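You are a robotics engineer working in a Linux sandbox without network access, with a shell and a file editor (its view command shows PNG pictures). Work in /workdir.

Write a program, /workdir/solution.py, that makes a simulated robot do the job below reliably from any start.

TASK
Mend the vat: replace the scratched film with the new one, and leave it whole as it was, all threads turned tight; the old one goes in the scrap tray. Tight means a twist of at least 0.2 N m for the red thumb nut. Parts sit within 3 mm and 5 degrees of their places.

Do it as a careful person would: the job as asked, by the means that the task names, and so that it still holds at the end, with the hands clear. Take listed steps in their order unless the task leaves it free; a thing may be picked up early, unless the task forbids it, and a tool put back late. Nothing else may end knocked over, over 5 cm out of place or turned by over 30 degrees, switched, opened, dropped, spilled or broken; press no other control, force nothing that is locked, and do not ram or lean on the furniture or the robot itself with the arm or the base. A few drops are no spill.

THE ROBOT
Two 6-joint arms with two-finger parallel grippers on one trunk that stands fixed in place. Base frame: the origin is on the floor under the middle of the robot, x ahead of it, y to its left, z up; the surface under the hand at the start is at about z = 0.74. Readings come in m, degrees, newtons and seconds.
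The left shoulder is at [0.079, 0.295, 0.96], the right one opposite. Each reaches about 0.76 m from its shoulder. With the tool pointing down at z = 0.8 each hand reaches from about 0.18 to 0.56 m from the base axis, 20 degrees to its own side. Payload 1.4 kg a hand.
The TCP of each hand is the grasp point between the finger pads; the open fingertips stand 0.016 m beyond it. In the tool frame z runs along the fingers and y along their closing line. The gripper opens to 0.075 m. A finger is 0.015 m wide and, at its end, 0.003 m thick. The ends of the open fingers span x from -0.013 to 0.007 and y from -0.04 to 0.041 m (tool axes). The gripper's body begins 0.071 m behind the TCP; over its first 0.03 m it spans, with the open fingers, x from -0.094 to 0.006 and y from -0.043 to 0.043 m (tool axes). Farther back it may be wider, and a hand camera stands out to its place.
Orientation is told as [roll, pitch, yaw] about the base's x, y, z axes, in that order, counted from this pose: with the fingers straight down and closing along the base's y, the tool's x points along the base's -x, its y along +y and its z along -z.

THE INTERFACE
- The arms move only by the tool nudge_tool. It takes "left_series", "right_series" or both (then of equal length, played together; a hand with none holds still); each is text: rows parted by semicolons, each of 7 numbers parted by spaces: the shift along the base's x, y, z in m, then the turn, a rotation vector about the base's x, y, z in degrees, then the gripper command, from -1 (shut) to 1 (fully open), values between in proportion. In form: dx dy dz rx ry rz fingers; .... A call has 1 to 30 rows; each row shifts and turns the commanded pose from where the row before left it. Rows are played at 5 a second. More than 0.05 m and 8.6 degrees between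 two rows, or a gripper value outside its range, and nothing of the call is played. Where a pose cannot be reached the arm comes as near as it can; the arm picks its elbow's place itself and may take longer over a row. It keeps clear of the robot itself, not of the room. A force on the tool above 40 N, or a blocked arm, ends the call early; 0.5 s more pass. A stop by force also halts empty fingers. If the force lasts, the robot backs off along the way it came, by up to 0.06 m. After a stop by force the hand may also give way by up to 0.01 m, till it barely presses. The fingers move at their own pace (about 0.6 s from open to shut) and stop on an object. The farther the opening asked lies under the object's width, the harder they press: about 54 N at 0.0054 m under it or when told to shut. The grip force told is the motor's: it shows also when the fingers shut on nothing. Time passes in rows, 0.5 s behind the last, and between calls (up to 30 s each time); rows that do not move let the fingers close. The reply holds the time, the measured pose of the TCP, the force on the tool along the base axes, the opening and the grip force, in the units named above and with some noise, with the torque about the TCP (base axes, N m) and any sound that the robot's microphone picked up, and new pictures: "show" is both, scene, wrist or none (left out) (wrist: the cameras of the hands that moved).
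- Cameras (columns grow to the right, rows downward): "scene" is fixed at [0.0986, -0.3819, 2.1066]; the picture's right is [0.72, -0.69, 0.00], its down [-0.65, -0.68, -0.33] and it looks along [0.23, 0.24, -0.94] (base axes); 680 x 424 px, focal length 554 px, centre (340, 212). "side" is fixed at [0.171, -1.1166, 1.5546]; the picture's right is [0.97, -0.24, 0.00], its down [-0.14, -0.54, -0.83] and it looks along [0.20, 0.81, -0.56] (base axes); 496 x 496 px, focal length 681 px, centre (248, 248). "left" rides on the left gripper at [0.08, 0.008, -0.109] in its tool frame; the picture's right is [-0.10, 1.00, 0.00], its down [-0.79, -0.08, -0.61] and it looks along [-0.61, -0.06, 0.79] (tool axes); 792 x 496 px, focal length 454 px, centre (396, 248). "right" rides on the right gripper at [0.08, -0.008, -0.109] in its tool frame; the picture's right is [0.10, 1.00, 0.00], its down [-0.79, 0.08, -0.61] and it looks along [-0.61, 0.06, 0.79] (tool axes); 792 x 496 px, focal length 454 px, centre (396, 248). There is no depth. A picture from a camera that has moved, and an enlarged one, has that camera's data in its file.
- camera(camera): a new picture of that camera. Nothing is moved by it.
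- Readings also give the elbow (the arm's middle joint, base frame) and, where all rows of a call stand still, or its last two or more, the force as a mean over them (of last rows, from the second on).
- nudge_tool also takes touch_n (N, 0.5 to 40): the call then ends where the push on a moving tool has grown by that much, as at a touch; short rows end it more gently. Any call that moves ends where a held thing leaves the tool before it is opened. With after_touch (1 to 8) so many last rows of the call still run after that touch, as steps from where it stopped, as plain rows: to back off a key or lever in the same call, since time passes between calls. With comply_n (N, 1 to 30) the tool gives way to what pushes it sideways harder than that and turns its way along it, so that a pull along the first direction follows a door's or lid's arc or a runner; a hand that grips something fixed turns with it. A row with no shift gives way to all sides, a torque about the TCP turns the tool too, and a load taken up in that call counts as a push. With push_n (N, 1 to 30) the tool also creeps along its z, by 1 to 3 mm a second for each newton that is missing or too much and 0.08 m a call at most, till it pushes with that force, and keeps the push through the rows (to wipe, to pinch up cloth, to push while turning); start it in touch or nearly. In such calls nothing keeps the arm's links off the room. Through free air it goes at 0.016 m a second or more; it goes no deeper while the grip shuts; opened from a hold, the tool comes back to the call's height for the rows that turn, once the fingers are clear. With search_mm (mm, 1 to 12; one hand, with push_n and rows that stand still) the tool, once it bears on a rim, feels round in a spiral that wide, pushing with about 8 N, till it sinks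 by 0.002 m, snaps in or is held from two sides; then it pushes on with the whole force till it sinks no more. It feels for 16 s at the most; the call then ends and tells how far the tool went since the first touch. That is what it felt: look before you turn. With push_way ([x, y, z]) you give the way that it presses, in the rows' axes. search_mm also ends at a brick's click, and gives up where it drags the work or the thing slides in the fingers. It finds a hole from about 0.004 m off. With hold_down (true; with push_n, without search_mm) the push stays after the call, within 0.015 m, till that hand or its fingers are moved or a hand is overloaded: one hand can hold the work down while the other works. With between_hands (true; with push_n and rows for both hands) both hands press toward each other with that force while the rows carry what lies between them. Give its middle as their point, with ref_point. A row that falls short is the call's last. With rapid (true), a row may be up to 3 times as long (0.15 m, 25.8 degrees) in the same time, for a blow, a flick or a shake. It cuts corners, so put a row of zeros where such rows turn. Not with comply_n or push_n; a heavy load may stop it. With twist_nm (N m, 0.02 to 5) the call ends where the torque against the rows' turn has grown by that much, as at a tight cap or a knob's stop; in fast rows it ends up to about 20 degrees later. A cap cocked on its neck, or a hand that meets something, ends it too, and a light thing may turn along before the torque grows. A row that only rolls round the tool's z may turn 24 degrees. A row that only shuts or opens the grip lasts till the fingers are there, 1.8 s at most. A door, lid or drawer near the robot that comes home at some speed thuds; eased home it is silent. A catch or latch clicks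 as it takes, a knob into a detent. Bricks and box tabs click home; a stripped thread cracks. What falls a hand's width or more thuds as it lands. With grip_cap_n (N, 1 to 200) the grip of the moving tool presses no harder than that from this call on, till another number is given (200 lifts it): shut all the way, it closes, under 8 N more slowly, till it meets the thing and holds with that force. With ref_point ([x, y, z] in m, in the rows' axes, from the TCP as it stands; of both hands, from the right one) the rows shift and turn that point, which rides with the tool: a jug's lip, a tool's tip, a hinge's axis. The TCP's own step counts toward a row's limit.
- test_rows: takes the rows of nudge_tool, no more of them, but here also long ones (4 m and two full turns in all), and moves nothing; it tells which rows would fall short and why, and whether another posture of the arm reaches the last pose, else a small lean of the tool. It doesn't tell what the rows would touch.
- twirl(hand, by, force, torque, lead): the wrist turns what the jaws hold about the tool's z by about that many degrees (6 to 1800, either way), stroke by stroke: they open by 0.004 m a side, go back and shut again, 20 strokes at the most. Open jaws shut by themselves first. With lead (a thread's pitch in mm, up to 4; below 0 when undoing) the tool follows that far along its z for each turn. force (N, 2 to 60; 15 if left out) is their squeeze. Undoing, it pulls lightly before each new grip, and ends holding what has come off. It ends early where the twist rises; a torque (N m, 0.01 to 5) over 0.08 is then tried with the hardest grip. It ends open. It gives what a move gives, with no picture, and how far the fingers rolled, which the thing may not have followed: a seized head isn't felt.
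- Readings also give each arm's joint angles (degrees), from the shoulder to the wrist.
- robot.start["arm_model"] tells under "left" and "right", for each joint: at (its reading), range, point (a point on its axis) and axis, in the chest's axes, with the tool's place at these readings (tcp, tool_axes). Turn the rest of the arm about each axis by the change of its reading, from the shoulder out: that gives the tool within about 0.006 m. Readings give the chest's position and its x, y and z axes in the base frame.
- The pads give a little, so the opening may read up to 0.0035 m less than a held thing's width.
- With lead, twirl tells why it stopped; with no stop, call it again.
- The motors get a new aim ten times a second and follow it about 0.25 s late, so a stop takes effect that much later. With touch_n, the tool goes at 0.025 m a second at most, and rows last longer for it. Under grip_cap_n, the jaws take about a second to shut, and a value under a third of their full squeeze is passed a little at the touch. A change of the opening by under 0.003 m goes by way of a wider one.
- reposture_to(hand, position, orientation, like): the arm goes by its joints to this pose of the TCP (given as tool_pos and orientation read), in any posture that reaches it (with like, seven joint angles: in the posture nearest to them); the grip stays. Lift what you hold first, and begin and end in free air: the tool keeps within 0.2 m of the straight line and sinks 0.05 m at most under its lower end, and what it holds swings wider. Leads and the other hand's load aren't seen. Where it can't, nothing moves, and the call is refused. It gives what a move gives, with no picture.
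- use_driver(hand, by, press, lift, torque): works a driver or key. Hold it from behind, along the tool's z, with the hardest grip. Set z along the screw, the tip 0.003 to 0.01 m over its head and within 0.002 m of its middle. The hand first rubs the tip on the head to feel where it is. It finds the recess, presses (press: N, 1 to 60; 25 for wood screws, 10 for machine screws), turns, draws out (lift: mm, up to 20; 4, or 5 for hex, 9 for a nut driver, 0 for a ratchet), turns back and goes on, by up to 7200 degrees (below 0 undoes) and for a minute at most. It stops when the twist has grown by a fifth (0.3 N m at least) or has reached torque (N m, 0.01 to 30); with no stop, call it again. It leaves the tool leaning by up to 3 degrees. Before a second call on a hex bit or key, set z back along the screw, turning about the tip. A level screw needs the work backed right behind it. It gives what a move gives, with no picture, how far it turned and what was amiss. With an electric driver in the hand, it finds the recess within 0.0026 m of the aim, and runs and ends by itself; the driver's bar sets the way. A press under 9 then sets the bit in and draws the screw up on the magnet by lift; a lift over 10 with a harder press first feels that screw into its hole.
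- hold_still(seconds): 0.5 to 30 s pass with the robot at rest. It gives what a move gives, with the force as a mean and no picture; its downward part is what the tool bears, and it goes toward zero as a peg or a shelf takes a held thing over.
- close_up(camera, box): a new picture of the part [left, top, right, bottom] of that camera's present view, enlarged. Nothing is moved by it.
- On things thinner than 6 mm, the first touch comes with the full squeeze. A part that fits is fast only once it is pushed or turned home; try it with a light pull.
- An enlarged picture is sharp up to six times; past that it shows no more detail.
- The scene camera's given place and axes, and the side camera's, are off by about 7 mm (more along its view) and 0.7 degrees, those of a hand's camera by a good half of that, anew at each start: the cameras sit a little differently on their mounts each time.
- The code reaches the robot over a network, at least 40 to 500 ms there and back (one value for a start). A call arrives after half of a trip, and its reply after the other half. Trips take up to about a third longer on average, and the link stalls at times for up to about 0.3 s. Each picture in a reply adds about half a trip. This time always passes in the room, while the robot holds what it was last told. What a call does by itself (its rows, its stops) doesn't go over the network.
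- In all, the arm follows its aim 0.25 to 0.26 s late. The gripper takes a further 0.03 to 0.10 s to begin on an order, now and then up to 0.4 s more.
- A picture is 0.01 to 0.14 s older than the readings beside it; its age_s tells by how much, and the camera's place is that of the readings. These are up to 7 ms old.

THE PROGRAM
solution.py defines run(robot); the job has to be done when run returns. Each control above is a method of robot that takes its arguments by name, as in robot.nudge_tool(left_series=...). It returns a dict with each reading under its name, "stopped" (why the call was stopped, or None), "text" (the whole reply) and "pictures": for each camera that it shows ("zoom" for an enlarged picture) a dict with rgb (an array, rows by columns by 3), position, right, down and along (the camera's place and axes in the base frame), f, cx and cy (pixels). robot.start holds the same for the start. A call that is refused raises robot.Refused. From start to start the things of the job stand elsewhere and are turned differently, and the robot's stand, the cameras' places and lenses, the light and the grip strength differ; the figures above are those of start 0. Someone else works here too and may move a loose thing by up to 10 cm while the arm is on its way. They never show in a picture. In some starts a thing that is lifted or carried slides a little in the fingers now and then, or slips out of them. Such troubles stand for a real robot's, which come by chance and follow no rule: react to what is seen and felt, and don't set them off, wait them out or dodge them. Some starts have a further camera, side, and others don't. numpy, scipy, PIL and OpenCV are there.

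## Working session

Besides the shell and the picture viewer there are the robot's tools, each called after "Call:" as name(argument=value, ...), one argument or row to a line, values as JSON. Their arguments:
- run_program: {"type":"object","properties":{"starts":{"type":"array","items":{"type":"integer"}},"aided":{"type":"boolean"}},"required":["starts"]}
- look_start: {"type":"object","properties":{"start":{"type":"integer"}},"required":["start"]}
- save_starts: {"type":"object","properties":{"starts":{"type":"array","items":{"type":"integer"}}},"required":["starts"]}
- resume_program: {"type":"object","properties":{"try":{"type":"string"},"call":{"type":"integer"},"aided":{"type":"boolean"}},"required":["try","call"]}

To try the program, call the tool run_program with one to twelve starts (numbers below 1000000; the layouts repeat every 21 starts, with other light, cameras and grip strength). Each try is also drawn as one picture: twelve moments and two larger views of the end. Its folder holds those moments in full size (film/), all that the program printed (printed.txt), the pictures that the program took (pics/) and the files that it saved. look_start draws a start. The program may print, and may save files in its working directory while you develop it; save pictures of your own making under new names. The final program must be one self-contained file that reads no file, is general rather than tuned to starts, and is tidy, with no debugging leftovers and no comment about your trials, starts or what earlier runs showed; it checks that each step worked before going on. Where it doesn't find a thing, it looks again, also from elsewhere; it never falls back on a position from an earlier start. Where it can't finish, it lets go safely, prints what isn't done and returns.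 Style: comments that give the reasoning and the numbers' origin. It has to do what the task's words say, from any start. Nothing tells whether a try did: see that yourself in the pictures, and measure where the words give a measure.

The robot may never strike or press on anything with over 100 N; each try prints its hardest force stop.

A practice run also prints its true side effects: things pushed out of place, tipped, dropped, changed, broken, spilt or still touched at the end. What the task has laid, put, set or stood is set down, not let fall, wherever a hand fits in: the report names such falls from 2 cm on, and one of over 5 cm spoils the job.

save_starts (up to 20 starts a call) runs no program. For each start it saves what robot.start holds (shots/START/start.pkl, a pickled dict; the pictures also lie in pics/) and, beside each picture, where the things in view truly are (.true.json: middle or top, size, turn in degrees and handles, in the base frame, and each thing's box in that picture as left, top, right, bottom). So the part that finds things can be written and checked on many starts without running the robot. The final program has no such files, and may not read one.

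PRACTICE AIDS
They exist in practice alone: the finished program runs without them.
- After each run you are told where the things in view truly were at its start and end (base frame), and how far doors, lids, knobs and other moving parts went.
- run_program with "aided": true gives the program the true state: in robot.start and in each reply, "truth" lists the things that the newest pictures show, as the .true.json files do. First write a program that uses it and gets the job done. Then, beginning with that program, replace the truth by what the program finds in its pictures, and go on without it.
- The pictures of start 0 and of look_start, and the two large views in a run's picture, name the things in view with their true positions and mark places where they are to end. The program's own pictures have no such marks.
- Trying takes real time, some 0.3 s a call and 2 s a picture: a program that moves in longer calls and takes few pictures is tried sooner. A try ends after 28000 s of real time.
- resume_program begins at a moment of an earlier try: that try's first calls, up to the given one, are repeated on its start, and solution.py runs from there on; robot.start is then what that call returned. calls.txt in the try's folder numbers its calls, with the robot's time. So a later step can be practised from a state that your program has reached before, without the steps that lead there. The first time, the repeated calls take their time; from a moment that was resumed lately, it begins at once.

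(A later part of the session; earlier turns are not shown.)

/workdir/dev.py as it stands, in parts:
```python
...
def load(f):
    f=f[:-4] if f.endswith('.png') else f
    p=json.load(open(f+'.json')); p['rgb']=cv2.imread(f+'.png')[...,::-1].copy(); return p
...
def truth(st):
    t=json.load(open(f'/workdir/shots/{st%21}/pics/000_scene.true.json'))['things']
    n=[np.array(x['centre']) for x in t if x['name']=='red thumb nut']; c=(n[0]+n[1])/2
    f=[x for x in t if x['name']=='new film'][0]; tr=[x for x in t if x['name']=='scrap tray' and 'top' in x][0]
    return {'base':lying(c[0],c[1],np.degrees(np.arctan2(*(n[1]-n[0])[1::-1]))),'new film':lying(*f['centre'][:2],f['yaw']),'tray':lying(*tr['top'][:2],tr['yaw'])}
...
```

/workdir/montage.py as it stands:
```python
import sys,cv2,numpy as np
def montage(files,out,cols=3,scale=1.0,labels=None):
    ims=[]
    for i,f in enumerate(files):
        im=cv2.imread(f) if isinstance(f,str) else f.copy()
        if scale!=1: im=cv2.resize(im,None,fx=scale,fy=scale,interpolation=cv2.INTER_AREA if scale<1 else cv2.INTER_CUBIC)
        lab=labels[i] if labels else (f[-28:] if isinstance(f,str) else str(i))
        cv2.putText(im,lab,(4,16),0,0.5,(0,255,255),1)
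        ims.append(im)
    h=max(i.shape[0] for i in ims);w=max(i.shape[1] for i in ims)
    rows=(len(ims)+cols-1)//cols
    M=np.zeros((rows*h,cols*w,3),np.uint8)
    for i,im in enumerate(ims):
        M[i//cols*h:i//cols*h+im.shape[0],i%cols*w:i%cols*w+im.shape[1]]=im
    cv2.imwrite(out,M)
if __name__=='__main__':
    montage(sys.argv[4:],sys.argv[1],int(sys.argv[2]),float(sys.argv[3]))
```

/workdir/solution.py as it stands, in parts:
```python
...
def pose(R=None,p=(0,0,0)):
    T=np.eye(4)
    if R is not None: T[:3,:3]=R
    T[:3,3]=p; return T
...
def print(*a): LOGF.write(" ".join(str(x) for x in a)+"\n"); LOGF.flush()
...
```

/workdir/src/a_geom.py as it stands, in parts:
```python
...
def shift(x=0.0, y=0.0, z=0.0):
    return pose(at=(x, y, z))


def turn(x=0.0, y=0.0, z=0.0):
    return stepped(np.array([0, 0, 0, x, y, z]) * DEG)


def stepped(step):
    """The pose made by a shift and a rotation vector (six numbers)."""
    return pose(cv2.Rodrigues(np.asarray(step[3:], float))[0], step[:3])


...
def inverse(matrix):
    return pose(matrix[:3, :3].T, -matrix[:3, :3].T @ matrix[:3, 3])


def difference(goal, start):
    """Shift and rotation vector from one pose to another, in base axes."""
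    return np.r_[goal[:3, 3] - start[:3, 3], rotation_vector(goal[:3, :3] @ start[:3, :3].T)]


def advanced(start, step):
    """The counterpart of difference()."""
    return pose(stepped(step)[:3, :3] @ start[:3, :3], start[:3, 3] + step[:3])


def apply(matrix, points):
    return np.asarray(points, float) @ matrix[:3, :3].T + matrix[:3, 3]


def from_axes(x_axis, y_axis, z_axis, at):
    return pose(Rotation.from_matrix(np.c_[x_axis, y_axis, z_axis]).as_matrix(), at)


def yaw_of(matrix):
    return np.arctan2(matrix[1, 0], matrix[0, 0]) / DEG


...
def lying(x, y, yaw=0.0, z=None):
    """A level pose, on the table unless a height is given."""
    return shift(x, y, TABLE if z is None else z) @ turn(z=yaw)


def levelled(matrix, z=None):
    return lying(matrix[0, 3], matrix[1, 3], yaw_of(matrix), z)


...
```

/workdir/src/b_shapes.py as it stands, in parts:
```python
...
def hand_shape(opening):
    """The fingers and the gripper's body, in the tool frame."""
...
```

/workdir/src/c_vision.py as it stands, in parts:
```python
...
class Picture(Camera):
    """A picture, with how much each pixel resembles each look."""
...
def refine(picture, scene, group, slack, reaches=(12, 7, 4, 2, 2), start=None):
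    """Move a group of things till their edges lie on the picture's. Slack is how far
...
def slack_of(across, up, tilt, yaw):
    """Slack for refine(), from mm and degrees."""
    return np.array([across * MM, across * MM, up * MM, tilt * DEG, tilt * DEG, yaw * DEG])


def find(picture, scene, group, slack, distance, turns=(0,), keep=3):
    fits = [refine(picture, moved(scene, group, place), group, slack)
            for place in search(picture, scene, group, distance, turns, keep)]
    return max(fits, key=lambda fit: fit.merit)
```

```bash
cd /workdir && cat > src/d_arm.py <<'EOF'
# ----------------------------------------------------------------------------
# The arms. The readings come from the motors, and the real hand lies some degrees
# off them, so each arm has a model of its own errors, fitted to pictures.
# ----------------------------------------------------------------------------

class Trouble(Exception):
    """A step did not work out."""


DOWN = pose(np.diag([-1.0, 1.0, -1.0]))  # the tool with its fingers straight down
JOINTS = [0, 1, 3, 4, 5, 6]              # the third of the seven told joints never moves
OPEN = 75 * MM

# A moving joint trails its aim by this much, held back by its friction.
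FRICTION_LAG = np.array([0.22, 0.65, 0.8, 0.5, 0.4, 0.4]) * DEG

# An arm's errors, their usual values and their scatter: six joint offsets, six sags per
# metre of lever, a step of the arm's foot, and a shift of the fingers on the wrist.
USUAL_ERRORS = np.r_[np.zeros(6), np.array([0, -1.1, 1.6, -8.8, -4, 0]) * DEG, np.zeros(9)]
ERROR_SCATTER = np.r_[np.array([0.01, 1, 1.5, 3, 3, 3, 0.01, 0.5, 1, 2, 3, 0.01]) * DEG,
                      slack_of(0.01, 4, 0.5, 0.01), np.array([1, 0.5, 1]) * MM]


class Linkage:
    """The geometry of one arm."""

    def __init__(self, start, side):
        model = start["arm_model"][side]
        chest = from_axes(*start["chest axes"], start["chest position"])
        self.rest = np.array(model["at"])[JOINTS] * DEG
        self.limits = np.array(model["range"])[JOINTS].T * DEG + np.array([[3], [-3]]) * DEG
        self.limits[0, 2] = 25 * DEG  # a straighter elbow makes small moves coarse
        self.points = apply(chest, np.array(model["point"])[JOINTS])
        self.axes = np.array(model["axis"])[JOINTS] @ chest[:3, :3].T
        self.axes /= norm(self.axes, axis=1, keepdims=True)
        self.tool = chest @ from_axes(*model["tool_axes"], model["tcp"])
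        self.foot = self.points[0]
        self.errors = USUAL_ERRORS.copy()

    def as_read(self, angles):
        """The tool's pose as the robot reckons it, and its change with each joint."""
        turned, moved_by = np.eye(3), np.zeros(3)
        axes, points = np.empty((6, 3)), np.empty((6, 3))
        for joint, (axis, point) in enumerate(zip(self.axes, self.points)):
            axes[joint], points[joint] = turned @ axis, turned @ point + moved_by
            turned = turned @ cv2.Rodrigues(axis * (angles[joint] - self.rest[joint]))[0]
            moved_by = points[joint] - turned @ point
        tool = pose(turned, moved_by) @ self.tool
        return tool, np.vstack([np.cross(axes, tool[:3, 3] - points).T, axes.T])

    def actual(self, angles, errors=None):
        """The tool's true pose at these readings, and its change with each joint."""
        errors = self.errors if errors is None else errors
        tool, rates = self.as_read(angles)
        weight = tool[:3, :3] @ (-0.0445, 0, -0.13)  # the gripper's middle, on the roll axis
        levers = rates[2] + rates[3] * weight[1] - rates[4] * weight[0]
        tool, rates = self.as_read(angles + errors[:6] + errors[6:12] * levers)
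        return stepped(errors[12:18]) @ tool @ shift(*errors[18:]), rates

    def solve(self, goal, angles, model=None):
        """The joint angles that bring the tool to a pose, or None."""
        scale = np.repeat([1, 0.2], 3)
        for _ in range(25):
            tool, rates = (model or self.actual)(angles)
            miss, rates = difference(goal, tool) * scale, rates * scale[:, None]
            if norm(miss) < 0.02 * MM:
                return angles
            step = np.linalg.solve(rates.T @ rates + 1e-5 * np.eye(6), rates.T @ miss)
            angles = angles + step * min(1, 0.4 / abs(step).max())
            if model is None:
                angles = np.clip(angles, *self.limits)
        return None

    def reaches(self, *goals):
        angles = self.rest
        for goal in goals:
            angles = self.solve(goal, angles)
            if angles is None:
                return False
        return True

    def bearing(self, point):
        return np.arctan2(point[1] - self.foot[1], point[0] - self.foot[0]) / DEG


def line(start, goal, stride, swing=7.0):
    """Poses from one to another, at most a stride and a swing (degrees) apart."""
    step = difference(goal, start)
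    count = int(np.ceil(max(norm(step[:3]) / stride, norm(step[3:]) / (swing * DEG), 1e-6)))
    return [advanced(start, step * (number + 1) / count) for number in range(count)]


class Arm(Linkage):
    """One arm, moved by true poses of its tool."""

    def __init__(self, robot, side):
        super().__init__(robot.start, side)
        self.robot, self.side = robot, side
        self.angles = self.rest
        self.note(robot.start)
        self.mount = inverse(self.tool) @ Picture(robot.start["pictures"][side]).place
        self.grip = OPEN         # the opening asked for
        self.aim = self.tool     # the robot's commanded pose, which the rows shift
        self.wanted = self.rest  # the joint angles that the last row stood for
        self.trim = np.zeros(6)  # what the joints need on top to come to rest there

    def note(self, reply):
        side = self.side
        axes = Rotation.from_euler("xyz", reply[side + "_orientation"], degrees=True).as_matrix()
        told = np.array(reply[side + "_joint angles"])[JOINTS] * DEG
        # The pose is told more finely than the joint angles are.
        finer = self.solve(pose(axes, reply[side + "_tool_pos"]) @ DOWN, told, self.as_read)
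        self.angles = told if finer is None else finer
        self.opening = reply[side + "_opening"]
        self.force, self.torque = np.array(reply[side + "_wrist_force"]), np.array(reply[side + "_ft_torque"])
        return reply

    @property
    def place(self):
        return self.actual(self.angles)[0]

    @property
    def goal(self):
        return self.actual(self.wanted)[0]

    def look(self):
        picture = Picture(self.note(self.robot.camera(camera=self.side))["pictures"][self.side])
        picture.place = self.place @ self.mount
        return picture

    def send(self, postures, grips=None, **options):
        """Play joint postures, one to a row. Tells whether all of them were played."""
        rows = []
        for posture, self.grip in zip(postures, grips or [self.grip] * len(postures)):
            for aim in line(self.aim, self.as_read(posture + self.trim)[0], 0.049, 8.5):
                step = difference(aim, self.aim)
                fingers = 1 if self.grip >= OPEN else self.grip / 0.038 - 1
                rows.append(" ".join(f"{value:.6f}" for value in (*step[:3], *step[3:] / DEG, fingers)))
                self.aim = aim
        for first in range(0, len(rows), 30):
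            series = {self.side + "_series": ";".join(rows[first:first + 30])}
            if self.note(self.robot.nudge_tool(**series, **options))["stopped"]:
                self.aim, self.wanted, self.trim = self.as_read(self.angles)[0], self.angles, np.zeros(6)
                return False
        return True

    def postures(self, path):
        """Joint aims along a path, each joint led by as much as it will trail."""
        postures, reached = [], self.angles
        for goal in path:
            wanted = self.solve(goal, reached)
            if wanted is None:
                raise Trouble(f"the {self.side} arm cannot reach {goal[:3, 3].round(3)}")
            postures.append(wanted + FRICTION_LAG * np.clip((wanted - reached) / (0.03 * DEG), -1, 1))
            reached = wanted
        self.wanted = reached
        return postures

    def follow(self, path, grips=None, **options):
        postures = self.postures(path)
        # The lead is taken back at the end, or the joints would slowly creep on.
        return self.send(postures + [postures[-1], self.wanted], grips and grips + grips[-1:] * 2, **options)

    def move(self, *goals, stride=0.03, **options):
        path = [self.place]
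        for goal in goals:
            path += line(path[-1], goal, stride)
        return self.follow(path[1:], **options)

    def settle(self, goal, within=0.4 * MM):
        """Move in free air, and correct till the readings agree with the goal."""
        for _ in range(5):
            self.move(goal, stride=0.02)
            miss = difference(goal, self.place)
            if norm(miss[:3]) < within and norm(miss[3:]) * 0.1 < within:
                break
            self.trim += 0.6 * np.clip(self.wanted - self.angles, -FRICTION_LAG, FRICTION_LAG)

    def set_grip(self, opening, **options):
        self.grip = opening
        return self.send([self.wanted] * 4, **options)


EOF
cat > src/devlog.py <<'EOF'
import pickle as _pk, time as _time, builtins as _bi
np.set_printoptions(precision=2,suppress=True,linewidth=200)
_LOGF=open("out.txt","w")
def log(*a): _LOGF.write(" ".join(str(x) for x in a)+"\n"); _LOGF.flush()
U6=np.repeat([1000,1/DEG],3)
class Logged:
    def __init__(s,robot): s._r=robot; s.start=robot.start; s.Refused=robot.Refused; s.n=0; s.f=open('log.pkl','wb'); s.last=robot.start; s.t=0; _pk.dump({a:b for a,b in robot.start.items() if a!='pictures'},s.f)
    def __getattr__(s,name):
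        def call(**k):
            r=getattr(s._r,name)(**k); s.n+=1; s.last=r; s.t=r.get('t',s.t)
            _pk.dump((s.n,name,k,{a:b for a,b in r.items() if a!='pictures'}),s.f); s.f.flush()
            x=[a+':'+str(v) for a,v in r.items() if not a.startswith(('left_','right_','chest','left joints','right joints')) and a not in ('text','t','truth','pictures') and v]
            if x: log('   !!',s.n,name,x)
            return r
        return call
EOF
cat > mk.sh <<'EOF'
#!/bin/bash
# build an experiment: modules + dev logger + script
cd /workdir; cat src/[a-d]_*.py src/devlog.py "$@" > solution.py; python3 -m py_compile solution.py
EOF
chmod +x mk.sh
cat > tmp/e0.py <<'EOF'
from scipy.optimize import least_squares
def vat_scene(O):
    return [(SHAPES['base'],O),(FILM,O@shift(z=.01)),(SHAPES['ring'],O@shift(z=.02)),(SHAPES['wall'],O@shift(z=.03)),(NUT,O@shift(.102,0,.058)),(NUT,O@shift(-.102,0,.058))]
def things(r):
    t=r['truth']; return t['things'] if isinstance(t,dict) else t
def tool_at(p,yaw,lean=0): return shift(*p)@turn(z=yaw)@turn(y=-lean)@DOWN
def calib(arm,S):
    O=levelled(arm.actual(S[0][0])[0]@S[0][1])
    def res(x):
        e=USUAL_ERRORS+x[:21]*ERROR_SCATTER; P=O@shift(x[21]*.01,x[22]*.01)@turn(z=x[23])
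        return np.concatenate([x[:21]]+[difference(arm.actual(q,e)[0]@T,P)/slack_of(.6,.25,.1,.15) for q,T in S])
    r=least_squares(res,np.zeros(24)); arm.errors=USUAL_ERRORS+r.x[:21]*ERROR_SCATTER
    log('calib',r.cost,arm.errors[:12]/DEG,arm.errors[12:18]*U6,arm.errors[18:]*1000)
def setup(robot):
    L=Arm(robot,'left')
    n=sorted([np.array(x['centre']) for x in things(robot.start) if x['name']=='red thumb nut'],key=lambda p:-p[1]); c=(n[0]+n[1])/2
    O=lying(c[0],c[1],np.degrees(np.arctan2(*(n[1]-n[0])[1::-1])))
    v=Picture(robot.start['pictures']['left']); r=refine(v,[(hand_shape(.075),v.place@inverse(L.mount))],[0],slack_of(6,6,.4,.4),(40,25,15,8,4,2,2)); L.mount=inverse(r.place)@v.place
    R=Arm(robot,'right'); R.move(tool_at((.3,-.35,.96),0))
    S=[]; b=L.bearing(c); G=list(range(6))
    for back,up,yaw,lean in ((.1,.16,0,20),(.06,.11,55,10),(.06,.11,-55,10),(.17,.12,0,30),(.09,.09,0,5)):
        for k in range(20):
            T=tool_at((c[0]-back*np.cos((b+yaw)*DEG)-k*.01*np.cos(b*DEG),c[1]-back*np.sin((b+yaw)*DEG)-k*.01*np.sin(b*DEG),TABLE+up),b+yaw,lean)
            if L.reaches(shift(.01,0,.01)@T): break
        L.move(T); v=L.look(); log('miss',difference(T,L.place)*U6,(L.wanted-L.angles)/DEG)
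        r=find(v,vat_scene(O)+[(hand_shape(L.opening),L.place)],G,slack_of(20,20,6,6),.04,(-5,0,5)); log(r.support,difference(r.place,O)*U6)
        S.append((L.angles,inverse(L.place)@r.place)); calib(L,S); O=levelled(L.place@S[-1][1])
    return L,R,O
def relook(L,O,keep=range(6)):
    sc=[vat_scene(O)[i] for i in keep]
    r=refine(L.look(),sc+[(hand_shape(L.opening),L.place)],list(range(len(sc))),slack_of(10,2,.5,5)); log('look',round(r.support,2),r.count,difference(r.place,O)*U6); return r.place
def state(L,tag=''): log(L.robot.n,L.robot.t,tag,'miss',difference(L.place,L.goal)*U6,'F',L.force,L.torque,'o',L.opening,L.robot.last.get(L.side+'_finger_force'))
def tr(robot,names=('red thumb nut','vat bottom frame')): log('  truth',[(x['name'][:8],x['centre'],x.get('yaw')) for x in things(robot.last) if x['name'] in names and 'centre' in x])
EOF
cat > tmp/e1.py <<'EOF'
def run(robot):
    robot=Logged(robot); L,R,O=setup(robot)
    log([x for x in things(robot.last) if x['name']=='red thumb nut'])
    nut=lambda: apply(O,(-.102,0,.058+.003+.015)); b=L.bearing(nut())
    L.grip=.038
    L.settle(tool_at(nut()+(0,0,.025),b-50,10)); state(L)
    O=relook(L,O)
    L.settle(tool_at(nut(),b-50,10)); state(L); O=relook(L,O); tr(robot)
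    for k in range(9):
        z=np.array([0,0,k*.0003])
        L.settle(tool_at(nut()+z,b-60,10),.0007); state(L,'at')
        L.set_grip(0); state(L,'shut')
        if k==0:
            for a in (-57,-54,-50,-45): L.follow([tool_at(nut(),b+a,10)]); state(L,a)
        L.follow([tool_at(nut()+z+(0,0,(a+60)/120*.0003),b+a,10) for a in np.arange(-42 if k==0 else -54,61,6)]); state(L,'turned')
        L.set_grip(.038); state(L,'open')
        L.follow([tool_at(nut()+z,b+a,10) for a in np.arange(54,-61,-6)]); state(L,'back')
        O=relook(L,O,range(4)); tr(robot)
    log([x for x in things(robot.last) if x['name']=='red thumb nut'])
EOF
./mk.sh tmp/e0.py tmp/e1.py; python3 - <<'EOF'
exec(open('/workdir/dev.py').read())
for st in range(21):
    t=truth(st); print(st,*[f"{k} ({v[0,3]:.3f},{v[1,3]:.3f},{yaw_of(v):.0f})" for k,v in t.items()],[round(norm(apply(t['base'],(s*.102,0,0))[:2]-(.06,.3)),2) for s in(1,-1)])
EOF
```

```text
0 base (0.571,0.139,-75) new film (0.364,0.254,-73) tray (0.365,-0.321,-98) [np.float64(0.6), np.float64(0.49)]
1 base (0.516,0.122,-36) new film (0.249,0.181,-34) tray (0.680,-0.128,-54) [np.float64(0.59), np.float64(0.39)]
2 base (0.499,0.091,-116) new film (0.461,0.350,-94) tray (0.389,-0.201,-92) [np.float64(0.5), np.float64(0.5)]
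3 base (0.530,0.106,-74) new film (0.341,0.244,-86) tray (0.453,-0.243,53) [np.float64(0.58), np.float64(0.45)]
4 base (0.500,0.157,-100) new film (0.445,0.370,-89) tray (0.435,-0.261,-103) [np.float64(0.49), np.float64(0.46)]
5 base (0.537,0.239,-67) new film (0.254,0.313,-41) tray (0.670,-0.113,-23) [np.float64(0.54), np.float64(0.44)]
6 base (0.369,0.099,-111) new film (0.345,0.266,-103) tray (0.430,-0.218,89) [np.float64(0.4), np.float64(0.36)]
7 base (0.565,0.173,-87) new film (0.459,0.381,-80) tray (0.486,-0.252,-97) [np.float64(0.56), np.float64(0.5)]
8 base (0.491,0.101,-74) new film (0.294,0.333,-83) tray (0.409,-0.209,-100) [np.float64(0.55), np.float64(0.42)]
9 base (0.418,0.116,-111) new film (0.337,0.336,-79) tray (0.391,-0.204,-107) [np.float64(0.43), np.float64(0.4)]
10 base (0.510,0.112,-41) new film (0.264,0.236,-43) tray (0.723,-0.136,-58) [np.float64(0.59), np.float64(0.39)]
11 base (0.473,0.178,-104) new film (0.313,0.349,-80) tray (0.339,-0.270,-88) [np.float64(0.45), np.float64(0.44)]
12 base (0.400,0.136,-129) new film (0.358,0.355,-94) tray (0.366,-0.203,-63) [np.float64(0.37), np.float64(0.41)]
13 base (0.432,0.119,-56) new film (0.247,0.249,-54) tray (0.662,-0.110,-56) [np.float64(0.5), np.float64(0.33)]
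14 base (0.409,0.141,-92) new film (0.281,0.365,-75) tray (0.372,-0.195,-69) [np.float64(0.43), np.float64(0.36)]
15 base (0.399,0.091,-101) new film (0.251,0.304,-98) tray (0.399,-0.240,-98) [np.float64(0.44), np.float64(0.37)]
16 base (0.480,0.093,-116) new film (0.416,0.382,-90) tray (0.343,-0.212,-88) [np.float64(0.48), np.float64(0.48)]
17 base (0.520,0.015,-104) new film (0.395,0.406,-99) tray (0.307,-0.124,-92) [np.float64(0.58), np.float64(0.52)]
18 base (0.534,0.117,-80) new film (0.368,0.356,-94) tray (0.474,-0.248,-98) [np.float64(0.57), np.float64(0.46)]
19 base (0.391,0.133,-115) new film (0.312,0.347,-84) tray (0.360,-0.186,-86) [np.float64(0.39), np.float64(0.38)]
20 base (0.506,0.139,-69) new film (0.313,0.252,-86) tray (0.379,-0.196,-103) [np.float64(0.55), np.float64(0.41)]
```

Call:
run_program(
  starts=[8],
  aided=true,
)

```text
start 8: the program crashed; ended at 5 s after 3 calls; force stops 0; side effects: none; picture: runs/007_start8/film.png
truly, at the start (base frame, m): vat bottom frame middle [0.49, 0.101, 0.774], turned -74.0 degrees; new film middle [0.294, 0.333, 0.745], turned -83.0 degrees; sealing ring middle [0.49, 0.101, 0.765], turned -74.0 degrees; vat wall middle [0.49, 0.101, 0.784], turned -74.0 degrees; red thumb nut middle [0.463, 0.199, 0.805], turned -74.0 degrees; red thumb nut middle [0.518, 0.002, 0.805], turned -74.0 degrees; scratched film middle [0.49, 0.101, 0.755], turned -74.0 degrees; scrap tray top [0.409, -0.209, 0.744], turned -100.0 degrees; scrap tray middle [0.409, -0.209, 0.752], turned -100.0 degrees; vat leaflet middle [0.726, 0.012, 0.873], turned -85.0 degrees
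truly, at the end (base frame, m): vat bottom frame middle [0.49, 0.101, 0.774], turned -74.0 degrees; new film middle [0.294, 0.333, 0.745], turned -83.0 degrees; sealing ring middle [0.49, 0.101, 0.765], turned -74.0 degrees; vat wall middle [0.49, 0.101, 0.784], turned -74.0 degrees; red thumb nut middle [0.463, 0.199, 0.805], turned -74.0 degrees; red thumb nut middle [0.518, 0.002, 0.805], turned -74.0 degrees; scratched film middle [0.49, 0.101, 0.755], turned -74.0 degrees; scrap tray top [0.409, -0.209, 0.744], turned -100.0 degrees; scrap tray middle [0.409, -0.209, 0.752], turned -100.0 degrees; vat leaflet middle [0.726, 0.012, 0.873], turned -85.0 degrees
Traceback (most recent call last):
  File "solution.py", line 715, in run
    robot=Logged(robot); L,R,O=setup(robot)
                               ~~~~~^^^^^^^
  File "solution.py", line 705, in setup
    L.move(T); v=L.look(); log('miss',difference(T,L.place)*U6,(L.wanted-L.angles)/DEG)
                 ~~~~~~^^
  File "solution.py", line 609, in look
    picture = Picture(self.note(self.robot.camera(camera=self.side))["pictures"][self.side])
                      ~~~~~~~~~^^^^^^^^^^^^^^^^^^^^^^^^^^^^^^^^^^^^^
  File "solution.py", line 591, in note
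    axes = Rotation.from_euler("xyz", reply[side + "_orientation"], degrees=True).as_matrix()
                                      ~~~~~^^^^^^^^^^^^^^^^^^^^^^^
KeyError: 'left_orientation'
```

```bash
cd /workdir && python3 - <<'EOF'
s=open('src/d_arm.py').read()
s=s.replace("""        picture = Picture(self.note(self.robot.camera(camera=self.side))["pictures"][self.side])
""","""        self.note(self.robot.hold_still(seconds=0.5))
        picture = Picture(self.robot.camera(camera=self.side)["pictures"][self.side])
""")
open('src/d_arm.py','w').write(s)
EOF
./mk.sh tmp/e0.py tmp/e1.py
```

```text
(no output)
```

Call:
run_program(
  starts=[8],
  aided=true,
)

```text
start 8: the program ran to its end; ended at 224 s after 132 calls; force stops 0; side effects: vat nut is still touched; picture: runs/008_start8/film.png
truly, at the start (base frame, m): vat bottom frame middle [0.49, 0.101, 0.774], turned -74.0 degrees; new film middle [0.294, 0.333, 0.745], turned -83.0 degrees; sealing ring middle [0.49, 0.101, 0.765], turned -74.0 degrees; vat wall middle [0.49, 0.101, 0.784], turned -74.0 degrees; red thumb nut middle [0.463, 0.199, 0.805], turned -74.0 degrees; red thumb nut middle [0.518, 0.002, 0.805], turned -74.0 degrees; scratched film middle [0.49, 0.101, 0.755], turned -74.0 degrees; scrap tray top [0.409, -0.209, 0.744], turned -100.0 degrees; scrap tray middle [0.409, -0.209, 0.752], turned -100.0 degrees; vat leaflet middle [0.726, 0.012, 0.873], turned -85.0 degrees
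truly, at the end (base frame, m): vat bottom frame middle [0.462, 0.088, 0.774], turned -83.0 degrees; new film middle [0.2, 0.31, 0.745], turned -100.0 degrees; sealing ring middle [0.462, 0.088, 0.765], turned -83.0 degrees; vat wall middle [0.462, 0.088, 0.784], turned -83.0 degrees; red thumb nut middle [0.45, 0.189, 0.805], turned -80.0 degrees; red thumb nut middle [0.473, -0.013, 0.805], turned -83.0 degrees; scratched film middle [0.462, 0.088, 0.755], turned -83.0 degrees; scrap tray top [0.409, -0.209, 0.744], turned -100.0 degrees; scrap tray middle [0.409, -0.209, 0.752], turned -100.0 degrees; vat leaflet middle [0.782, 0.016, 0.873], turned -96.0 degrees
```

```bash
cd /workdir; cat $(ls -d runs/* | tail -1)/out.txt | cut -c1-260 | head -90
```

```text
miss [ 1.09 -1.9   2.82 -0.07 -0.38  0.17] [ 0.25 -0.12 -0.45  0.19  0.23  0.37]
0.8392484595072548 [ -5.72  12.28 -13.16   3.58   3.11  -2.39]
calib 1.0152499337443106 [ 0.   -0.18 -0.51 -3.51 -1.83  0.67  0.   -1.08  1.66 -8.74 -4.    0.  ] [ 0.   -0.   -0.61 -0.12 -0.   -0.  ] [0.02 0.   0.04]
miss [-0.59 -0.59 -0.57  0.05 -0.1  -0.14] [ 0.14 -0.08  0.26 -0.25  0.09 -0.01]
0.8120686940043168 [ 0.45 -0.71  0.14 -0.16  0.55 -0.  ]
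calib 2.1812673490627734 [-0.    0.   -0.77 -3.61 -1.36  2.04 -0.   -0.99  1.63 -8.99 -4.07 -0.  ] [ 0.   -0.   -1.05 -0.    0.03  0.  ] [-0.38  0.14  0.33]
miss [-0.11  0.06  1.61 -0.13 -0.18  0.12] [-0.03 -0.34  0.21 -0.1  -0.05  0.1 ]
0.8358582446329313 [-0.5   0.09 -0.46 -0.27  0.05  0.01]
calib 4.37477165977 [-0.   -0.38 -0.45 -3.84 -1.52  2.37  0.   -0.94  1.58 -8.73 -5.17  0.  ] [ 0.    0.   -1.82  0.41  0.18 -0.  ] [-0.35  0.21  0.37]
miss [ 1.25  1.01  1.13 -0.13 -0.18  0.09] [-0.34 -0.15 -0.08  0.   -0.16 -0.19]
0.8645515594544476 [-0.44 -0.69 -0.44  0.11  0.1   0.07]
calib 5.417520163976182 [-0.   -0.5  -0.35 -3.97 -1.52  2.53 -0.   -1.18  1.33 -8.12 -5.19  0.  ] [ 0.    0.   -1.56  0.43  0.16  0.  ] [-0.31  0.28  0.35]
miss [-0.09  1.27  0.23 -0.2   0.11  0.23] [-0.27 -0.12  0.15 -0.   -0.23 -0.02]
0.8184847485136533 [ 0.43  0.65 -0.12 -0.1  -0.19 -0.04]
calib 7.390833799825833 [-0.   -0.53 -0.19 -4.03 -1.5   2.51  0.   -1.22  1.47 -7.58 -5.2   0.  ] [-0.   -0.   -0.97  0.41  0.17  0.  ] [-0.24  0.26  0.26]
[{'name': 'red thumb nut', 'centre': [0.463, 0.199, 0.805], 'size': [0.027, 0.027, 0.015], 'yaw': -74.0, 'tilt': 0, 'foot_top_z': [0.798, 0.813]}, {'name': 'red thumb nut', 'centre': [0.518, 0.002, 0.805], 'size': [0.027, 0.027, 0.015], 'yaw': -74.0, 'tilt': 0
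21 31.8  miss [ 0.87  1.1   1.32  0.14 -0.21  0.2 ] F [ 1.5 -0.3 -0.3] [0.04 0.03 0.01] o 0.038 0.1
look 0.81 564 [-0.42 -0.26 -0.63 -0.04  0.08 -0.02]
28 39.1  miss [ 1.07 -0.01 -0.59  0.09 -0.33 -0.09] F [ 3.1 -1.  -0.9] [-0.02  0.    0.  ] o 0.038 0.0
look 0.79 449 [-0.02 -0.1   0.12 -0.06  0.02  0.06]
  truth [('vat bott', [0.49, 0.101, 0.774], -74.0), ('red thum', [0.463, 0.199, 0.805], -74.0), ('red thum', [0.518, 0.002, 0.805], -74.0)]
34 45.2 at miss [-0.42  0.09  0.31  0.01 -0.32  0.04] F [ 0.5 -0.5  0.4] [ 0.01  0.03 -0.02] o 0.038 0.0
35 46.7 shut miss [-0.31  0.4   0.41  0.01 -0.32  0.14] F [-0.2  0.3 -0.5] [-0.04  0.    0.01] o 0.0257 56.6
36 47.9 -57 miss [ 0.19 -0.54  1.01 -0.06  0.05 -1.31] F [-0.6 -0.9 -0.4] [ 0.   -0.31 -0.21] o 0.0257 57.2
37 49.1 -54 miss [ 0.01 -1.    0.72 -0.24 -0.24 -1.27] F [ 0.1  0.8 -0.5] [ 0.02  0.05 -0.17] o 0.0257 57.5
38 50.2 -50 miss [ 0.13 -1.89  0.35 -0.18 -0.08 -1.26] F [-4.4  0.7 -0.2] [ 0.07 -0.38 -0.13] o 0.0257 56.8
39 51.4 -45 miss [ 0.16 -2.79  0.2  -0.22 -0.22 -1.62] F [-1.8  0.2 -0.4] [ 0.04 -0.11 -0.17] o 0.0257 57.0
40 56.0 turned miss [-0.14  0.85  0.07  0.63 -0.23 -0.96] F [-2.   0.3 -0.7] [ 0.1  -0.12 -0.14] o 0.0257 56.8
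41 57.6 open miss [ 0.16  0.03  0.22  0.59 -0.35 -0.57] F [-0.1  0.9  0.5] [ 0.03 -0.04 -0.04] o 0.0377 0.2
42 62.6 back miss [-0.44 -0.74  1.78 -0.01 -0.22  0.03] F [ 1.9  0.2 -0.3] [ 0.02 -0.02  0.01] o 0.0377 0.0
look 0.05 385 [ 1.41 -4.13  0.3   0.22 -0.07 -2.62]
  truth [('vat bott', [0.537, 0.269, 0.774], 44.0), ('red thum', [0.463, 0.199, 0.805], 44.0), ('red thum', [0.61, 0.34, 0.805], 44.0)]
49 69.8 at miss [ 1.66  0.43  2.39 -0.21 -0.18 -0.2 ] F [ 2.8 -1.  -0.6] [-0.03  0.    0.02] o 0.0377 0.0
50 71.2 shut miss [-1.16 -0.84  1.73 -0.14  0.35 -0.16] F [0.8 0.1 1.4] [ 0.01 -0.04  0.01] o 0.0257 57.2
51 76.2 turned miss [-0.25  2.36  1.27  0.62 -0.22 -0.86] F [-1.9  2.4 -0.4] [-0.18 -0.28 -0.09] o 0.0257 57.2
52 77.7 open miss [ 0.53  0.33  2.55  0.3  -0.32 -0.52] F [-0.7 -0.1  0.1] [ 0.02  0.   -0.04] o 0.0377 0.1
53 82.7 back miss [-0.61 -1.71  1.91  0.05 -0.09 -0.18] F [-0.1  0.4  0.5] [ 0.01  0.03 -0.05] o 0.0377 0.0
look 0.03 391 [ 1.95 -0.88  1.28  0.24  0.11  2.26]
  truth [('vat bott', [0.369, 0.228, 0.774], 161.0), ('red thum', [0.466, 0.195, 0.805], 164.0), ('red thum', [0.273, 0.261, 0.805], 161.0)]
60 89.8 at miss [ 0.52  0.56 -1.65 -0.11  0.09  0.18] F [ 1.2 -0.5  0.6] [ 0.    0.02 -0.01] o 0.0377 0.0
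61 91.2 shut miss [-0.29 -0.06 -2.   -0.15  0.28  0.05] F [ 0.4  0.3 -0.4] [-0.03  0.    0.02] o 0.0257 57.1
62 96.2 turned miss [-5.63 -2.62 -1.93 -0.24  0.9  -1.32] F [-2.2  0.6 -0.5] [-0.23 -0.27 -0.15] o 0.0257 56.7
63 97.8 open miss [-2.48 -0.71 -0.85 -0.19  0.35 -0.35] F [ 0.   0.1 -0.4] [-0.01  0.01 -0.01] o 0.0377 0.1
64 102.8 back miss [-3.09  1.2   1.86  0.13  0.35  0.27] F [-2.1  0.7  0.6] [0.01 0.02 0.  ] o 0.0378 0.8
look 0.32 393 [ 3.07 -5.15 -1.76 -0.41 -0.08 -6.34]
  truth [('vat bott', [0.475, 0.087, 0.774], -81.0), ('red thum', [0.459, 0.188, 0.805], -78.0), ('red thum', [0.491, -0.014, 0.805], -81.0)]
71 110.2 at miss [-2.26 -0.84 -1.98 -0.05  0.4  -0.16] F [-4.8 -0.2  0.3] [ 0.03 -0.04  0.05] o 0.0378 0.5
72 111.5 shut miss [-2.54  0.27 -1.62  0.12  0.45  0.25] F [-1.   0.3 -0.2] [ 0.01  0.1  -0.05] o 0.0254 57.4
73 116.5 turned miss [ 2.01  0.05 -2.31  0.09 -0.64 -0.8 ] F [-1.1  0.  -0.5] [ 0.04 -0.01 -0.07] o 0.0254 56.8
74 118.1 open miss [ 4.69 -0.77  0.13  0.04 -1.05 -0.54] F [-1.5 -0.7 -0.6] [-0.01  0.04 -0.03] o 0.0374 0.0
75 123.1 back miss [ 7.1  -0.07  2.3  -0.03 -1.42 -0.21] F [-2.5  0.5 -0.6] [-0.03 -0.03  0.03] o 0.0374 0.2
look 0.03 420 [ 2.38 -3.04  0.6   0.07  0.02  2.52]
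  truth [('vat bott', [0.57, 0.244, 0.774], 32.0), ('red thum', [0.483, 0.19, 0.805], 35.0), ('red thum', [0.657, 0.298, 0.805], 32.0)]
82 130.3 at miss [ 0.96 -0.4   0.76 -0.16 -0.19  0.12] F [ 3.3 -0.7  0.2] [-0.01  0.05  0.  ] o 0.0374 0.0
83 131.7 shut miss [ 2.57  0.13  0.44 -0.19 -0.5   0.16] F [-0.1 -0.2  0.2] [-0.01 -0.04 -0.01] o 0.0253 57.2
84 136.7 turned miss [-2.66  4.69  0.13  0.8   0.15 -0.68] F [-1.8  2.6 -0.4] [-0.18 -0.2  -0.15] o 0.0253 56.8
85 138.2 open miss [ 0.23  3.11  1.91  0.33 -0.22 -0.2 ] F [0.1 0.4 0.8] [-0.02 -0.05 -0.05] o 0.0373 0.0
86 143.2 back miss [ 0.4   1.84  2.43  0.05 -0.16  0.13] F [ 1.3 -0.8  1.1] [ 0.01  0.02 -0.01] o 0.0373 0.0
look 0.04 388 [ 0.39 -0.24 -0.49 -0.07 -0.01 -1.9 ]
  truth [('vat bott', [0.387, 0.241, 0.774], 151.0), ('red thum', [0.476, 0.191, 0.805], 154.0), ('red thum', [0.298, 0.291, 0.805], 151.0)]
93 150.3 at miss [ 0.38  0.58 -1.35 -0.09  0.1  -0.12] F [ 0.   0.7 -0.9] [ 0.02 -0.01  0.06] o 0.0373 0.0
94 151.6 shut miss [-2.44  0.   -1.43  0.19  0.57 -0.15] F [0.4 0.4 0. ] [-0.03  0.06 -0.06] o 0.0251 56.8
95 156.6 turned miss [-6.4  -4.27 -2.4  -0.59  1.02 -1.48] F [-3.4  1.1  0.5] [-0.13 -0.22 -0.2 ] o 0.025 56.6
96 158.2 open miss [-3.71 -4.37 -0.63 -0.52  0.47 -1.1 ] F [-0.6  1.  -0.5] [ 0.    0.   -0.01] o 0.037 0.0
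97 163.2 back miss [  7.24 -14.56   4.34  -2.74  -1.75  -0.79] F [-1.9 -0.7 -0.5] [-0.03  0.    0.06] o 0.037 0.1
look 0.17 499 [-2.44 -1.17  0.41  0.56  0.02 -7.03]
  truth [('vat bott', [0.467, 0.08, 0.774], -87.0), ('red thum', [0.462, 0.182, 0.805], -84.0), ('red thum', [0.472, -0.022, 0.805], -87.0)]
104 170.5 at miss [ -1.68 -11.52   1.04  -2.17   0.26  -0.66] F [-3.3 -3.2  1.5] [-0.05  0.02  0.08] o 0.0371 0.1
105 171.8 shut miss [-3.47  6.6  -3.75  1.03  1.04  0.17] F [-0.3 -0.4 -0.2] [ 0.02 -0.03  0.  ] o 0.0 43.2
106 176.8 turned miss [-4.32  9.77 -3.21  1.69  1.07  0.17] F [ 1.7 -1.2  0. ] [0.04 0.04 0.03] o 0.0 42.6
107 178.4 open miss [-4.41 10.21 -3.68  1.63  1.29  0.27] F [ 0.1 -0.1  0.9] [ 0.02  0.01 -0.01] o 0.038 0.2
108 183.4 back miss [ 0.98  4.9  -2.71  0.68 -0.05 -0.02] F [-1.2  0.2 -0.2] [-0.02 -0.02 -0.02] o 0.038 0.1
look 0.17 445 [ 1.75  3.63 -1.27 -0.52 -0.01  3.13]
  truth [('vat bott', [0.464, 0.085, 0.774], -85.0), ('red thum', [0.455, 0.187, 0.805], -82.0), ('red thum', [0.473, -0.016, 0.805], -85.0)]
115 190.4 at miss [ 0.17  3.94 -0.52  0.72  0.16  0.35] F [1.7 0.2 0. ] [ 0.02  0.04 -0.01] o 0.0379 0.0
116 191.8 shut miss [-3.42  3.61 -3.88  0.8   0.69  0.29] F [ 0.7  0.4 -0.7] [ 0.02  0.02 -0.03] o 0.0 44.2
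117 196.9 turned miss [-2.18 -0.11  0.51  0.18  0.55 -0.07] F [ 3.4 -1.1  0.5] [0.03 0.05 0.07] o 0.0 43.7
118 198.4 open miss [-2.36  0.22  0.03  0.04  0.56  0.01] F [ 0.3  0.4 -0.1] [0.   0.02 0.01] o 0.038 0.1
119 203.4 back miss [-1.16 -8.57 -0.32 -1.58 -0.04 -0.45] F [-1.2  0.5  0.7] [-0.06 -0.05 -0.02] o 0.038 0.1
look 0.17 442 [-1.56  2.2   0.7   0.14 -0.11 -0.39]
  truth [('vat bott', [0.463, 0.086, 0.774], -84.0), ('red thum', [0.453, 0.187, 0.805], -81.0), ('red thum', [0.473, -0.016, 0.805], -84.0)]
126 210.5 at miss [ 0.11  2.38 -0.79  0.67  0.03  0.06] F [ 0.2  0.1 -0.8] [-0.02 -0.02  0.02] o 0.038 0.0
127 211.8 shut miss [-0.99  2.37  0.12  0.7   0.34  0.03] F [-0.6  0.9 -0.2] [-0.01 -0.01  0.01] o 0.0 43.5
128 216.8 turned miss [-4.97  1.58  0.82  0.62  0.94  0.25] F [-1.2 -0.6  0.2] [-0.02  0.02 -0.02] o 0.0 43.7
129 218.4 open miss [-4.27  1.9   1.06  0.61  0.8   0.34] F [-0.1  0.8 -0.2] [ 0.03 -0.02 -0.02] o 0.038 0.1
130 223.3 back miss [-1.69 -7.3   0.16 -1.09  0.06 -0.32] F [-0.4 -1.2  0.7] [-0.01  0.02  0.02] o 0.038 0.1
look 0.16 446 [-1.17  3.92  0.72  0.12  0.15  0.29]
  truth [('vat bott', [0.462, 0.088, 0.774], -83.0), ('red thum', [0.45, 0.189, 0.805], -80.0), ('red thum', [0.473, -0.013, 0.805], -83.0)]
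[{'name': 'red thumb nut', 'centre': [0.45, 0.189, 0.805], 'size': [0.027, 0.027, 0.015], 'yaw': -80.0, 'tilt': 0, 'foot_top_z': [0.798, 0.813]}, {'name': 'red thumb nut', 'centre': [0.473, -0.013, 0.805], 'size': [0.027, 0.027, 0.015], 'yaw': -83.0, 'tilt': 0
```

```bash
cd /workdir
cat > tmp/jl.py <<'EOF'
exec(open('dev.py').read())
def readlog(d):
    f=open(d+'/log.pkl','rb'); st=pickle.load(f); L=[]
    while True:
        try: L.append(pickle.load(f))
        except EOFError: return st,L
if __name__=='__main__':
    st,L=readlog(sys.argv[1]); h=sys.argv[4] if len(sys.argv)>4 else 'left'; A=Linkage(st,h); aim=A.tool; q=qc=A.rest
    for n,name,k,r in L:
        if h+'_tool_pos' not in r: continue
        Q=[qc]
        for row in k.get(h+'_series','').split(';'):
            if row: x=np.array(row.split(),float); aim=advanced(aim,np.r_[x[:3],x[3:6]*DEG]); qc=A.solve(aim,qc,A.as_read); Q.append(qc)
        q0=q; A.side=h; Arm.note(A,r); q=A.angles
        if int(sys.argv[2])<=n<=int(sys.argv[3]): print(n,name[:4],'moved',(q-q0)/DEG,'lead aim-q',(Q[max(0,len(Q)-2)]-q)/DEG,'aim-q',(qc-q)/DEG)
EOF
python3 tmp/jl.py runs/008_start8 14 34
```

```text
14 nudg moved [  0.35  38.8  -47.14  33.34   0.53  -0.08] lead aim-q [-0.16  0.52 -0.62  0.47  0.17 -0.53] aim-q [-0.27 -0.12  0.18 -0.03 -0.24 -0.13]
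15 hold moved [-0.   -0.    0.03 -0.03 -0.   -0.1 ] lead aim-q [-0.27 -0.12  0.15 -0.   -0.23 -0.02] aim-q [-0.27 -0.12  0.15 -0.   -0.23 -0.02]
17 nudg moved [ -8.39   6.78 -14.34   5.97  -7.74 -48.29] lead aim-q [-0.35  0.47 -0.72  0.59 -0.47 -0.29] aim-q [-0.13 -0.18  0.09  0.09 -0.07  0.11]
18 nudg moved [-0.18 -0.29  0.21  0.35 -0.1   0.29] lead aim-q [-0.24 -0.64  0.72  0.3  -0.41  0.29] aim-q [-0.02  0.01 -0.08 -0.2  -0.01 -0.11]
19 nudg moved [ 0.02  0.4  -0.62 -0.17  0.08 -0.34] lead aim-q [ 0.22  0.33 -0.33 -0.67  0.33 -0.27] aim-q [-0.   -0.32  0.47 -0.17 -0.07  0.13]
20 nudg moved [-0.02 -0.6   1.12 -0.22 -0.24  0.15] lead aim-q [ 0.26 -0.55  0.45 -0.5  -0.25  0.49] aim-q [ 0.04  0.1  -0.35 -0.    0.15  0.09]
21 nudg moved [-0.04  0.2  -0.73  0.19  0.39  0.1 ] lead aim-q [ 0.34  0.74 -0.8   0.4   0.27  0.31] aim-q [ 0.12  0.09  0.   -0.11 -0.12 -0.  ]
22 hold moved [ 0.15  0.1  -0.05  0.    0.08  0.05] lead aim-q [-0.04 -0.01  0.05 -0.11 -0.2  -0.05] aim-q [-0.04 -0.01  0.05 -0.11 -0.2  -0.05]
24 nudg moved [ 0.11  2.08  3.1  -4.94 -0.19 -0.11] lead aim-q [-0.05  0.55  0.6  -0.42 -0.53 -0.33] aim-q [-0.04 -0.1  -0.2   0.08 -0.13  0.07]
25 nudg moved [-0.08 -0.35 -0.28 -0.12 -0.3   0.07] lead aim-q [-0.24 -0.48 -0.82  0.8  -0.28  0.41] aim-q [-0.02  0.17 -0.02  0.3   0.12  0.01]
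26 nudg moved [-0.02  0.7  -0.13  1.06  0.25 -0.25] lead aim-q [-0.24  0.23  0.98 -0.08  0.4  -0.16] aim-q [-0.02 -0.42  0.18 -0.58  0.    0.24]
27 nudg moved [ 0.03 -0.63  0.33 -0.73 -0.09  0.51] lead aim-q [-0.17 -0.73  0.8  -0.65 -0.32  0.25] aim-q [-0.06 -0.08  0.   -0.15  0.08 -0.15]
28 nudg moved [-0.01  0.14  0.07 -0.47  0.23 -0.38] lead aim-q [-0.3   0.51 -0.92 -0.2   0.28 -0.35] aim-q [-0.08 -0.14 -0.12  0.3  -0.12  0.05]
29 hold moved [-0.09  0.07 -0.06  0.06 -0.06  0.  ] lead aim-q [ 0.01 -0.21 -0.06  0.24 -0.06  0.05] aim-q [ 0.01 -0.21 -0.06  0.24 -0.06  0.05]
31 nudg moved [ 0.21 -0.67  0.37  1.65 -1.14 -9.8 ] lead aim-q [ 0.2  -0.29 -0.31  0.74 -0.42 -0.37] aim-q [-0.02  0.36 -0.41  0.24 -0.02  0.03]
32 nudg moved [ 0.09  0.75 -0.88  0.53  0.12  0.05] lead aim-q [ 0.13  0.56 -0.53  0.29  0.24  0.22] aim-q [-0.09 -0.09  0.27 -0.21 -0.12 -0.01]
33 nudg moved [-0.19 -0.23  0.86 -0.54 -0.27 -0.11] lead aim-q [-0.14 -0.66  0.53 -0.42 -0.31 -0.32] aim-q [ 0.08 -0.02 -0.26  0.08  0.09  0.08]
34 nudg moved [ 0.19 -0.43  0.32 -0.44  0.29  0.16] lead aim-q [ 0.2  -0.08 -1.59  1.1   0.31  0.37] aim-q [-0.02  0.4  -0.79  0.6  -0.09 -0.03]
```

```bash
cd /workdir && cat > tmp/e1.py <<'EOF'
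def run(robot):
    robot=Logged(robot); L=Arm(robot,'left')
    for p,yaw,lean in (((.42,.15,.86),-20,10),((.36,.2,.86),-90,0)):
      L.move(tool_at(p,yaw,lean))
      for back,n,keep in ((.3,4,1),(.3,4,.5),(.3,8,.5),(.3,4,0)):
        L.trim[:]=0; log('---',p,back,n,keep)
        T=tool_at(p,yaw,lean); q=L.solve(T,L.angles); s=np.where(L.solve(shift(z=-.005)@T,q)-q>-.02*DEG,1,-1); L.wanted=q
        def rep(tag,T): log(tag,difference(L.place,T)*U6,(L.angles-L.wanted)/DEG*s)
        for it in range(4):
            a=q-(FRICTION_LAG+back*DEG)*s; b=q+(FRICTION_LAG-back*DEG)*s; c=q+FRICTION_LAG*s
            L.send([a,a]+list(np.linspace(b,c,n))+[q+keep*FRICTION_LAG*s]); rep('it',T); L.trim+=q-L.angles if it<3 else 0
        L.note(robot.hold_still(seconds=3)); rep('hold',T)
        z0=0
        for z in (2,6):
            L.wanted=L.solve(shift(z=-z*MM)@T,q)
            L.send([L.solve(shift(z=-k*MM)@T,q)+FRICTION_LAG*s for k in np.arange(z0+1,z+.1)]+[L.wanted+keep*FRICTION_LAG*s]); rep('dn',shift(z=-z*MM)@T); z0=z
EOF
./mk.sh tmp/e0.py tmp/e1.py
```

```text
(no output)
```

Call:
run_program(
  starts=[8],
  aided=true,
)

```text
start 8: the program ran to its end; ended at 126 s after 58 calls; force stops 0; side effects: none; picture: runs/009_start8/film.png
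truly, at the start (base frame, m): vat bottom frame middle [0.49, 0.101, 0.774], turned -74.0 degrees; new film middle [0.294, 0.333, 0.745], turned -83.0 degrees; sealing ring middle [0.49, 0.101, 0.765], turned -74.0 degrees; vat wall middle [0.49, 0.101, 0.784], turned -74.0 degrees; red thumb nut middle [0.463, 0.199, 0.805], turned -74.0 degrees; red thumb nut middle [0.518, 0.002, 0.805], turned -74.0 degrees; scratched film middle [0.49, 0.101, 0.755], turned -74.0 degrees; scrap tray top [0.409, -0.209, 0.744], turned -100.0 degrees; scrap tray middle [0.409, -0.209, 0.752], turned -100.0 degrees; vat leaflet middle [0.726, 0.012, 0.873], turned -85.0 degrees
truly, at the end (base frame, m): vat bottom frame middle [0.49, 0.101, 0.774], turned -74.0 degrees; new film middle [0.294, 0.333, 0.745], turned -83.0 degrees; sealing ring middle [0.49, 0.101, 0.765], turned -74.0 degrees; vat wall middle [0.49, 0.101, 0.784], turned -74.0 degrees; red thumb nut middle [0.463, 0.199, 0.805], turned -74.0 degrees; red thumb nut middle [0.518, 0.002, 0.805], turned -74.0 degrees; scratched film middle [0.49, 0.101, 0.755], turned -74.0 degrees; scrap tray top [0.409, -0.209, 0.744], turned -100.0 degrees; scrap tray middle [0.409, -0.209, 0.752], turned -100.0 degrees; vat leaflet middle [0.726, 0.012, 0.873], turned -85.0 degrees; keep roof middle [0.35, 0.63, 0.765], turned -86.0 degrees
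```

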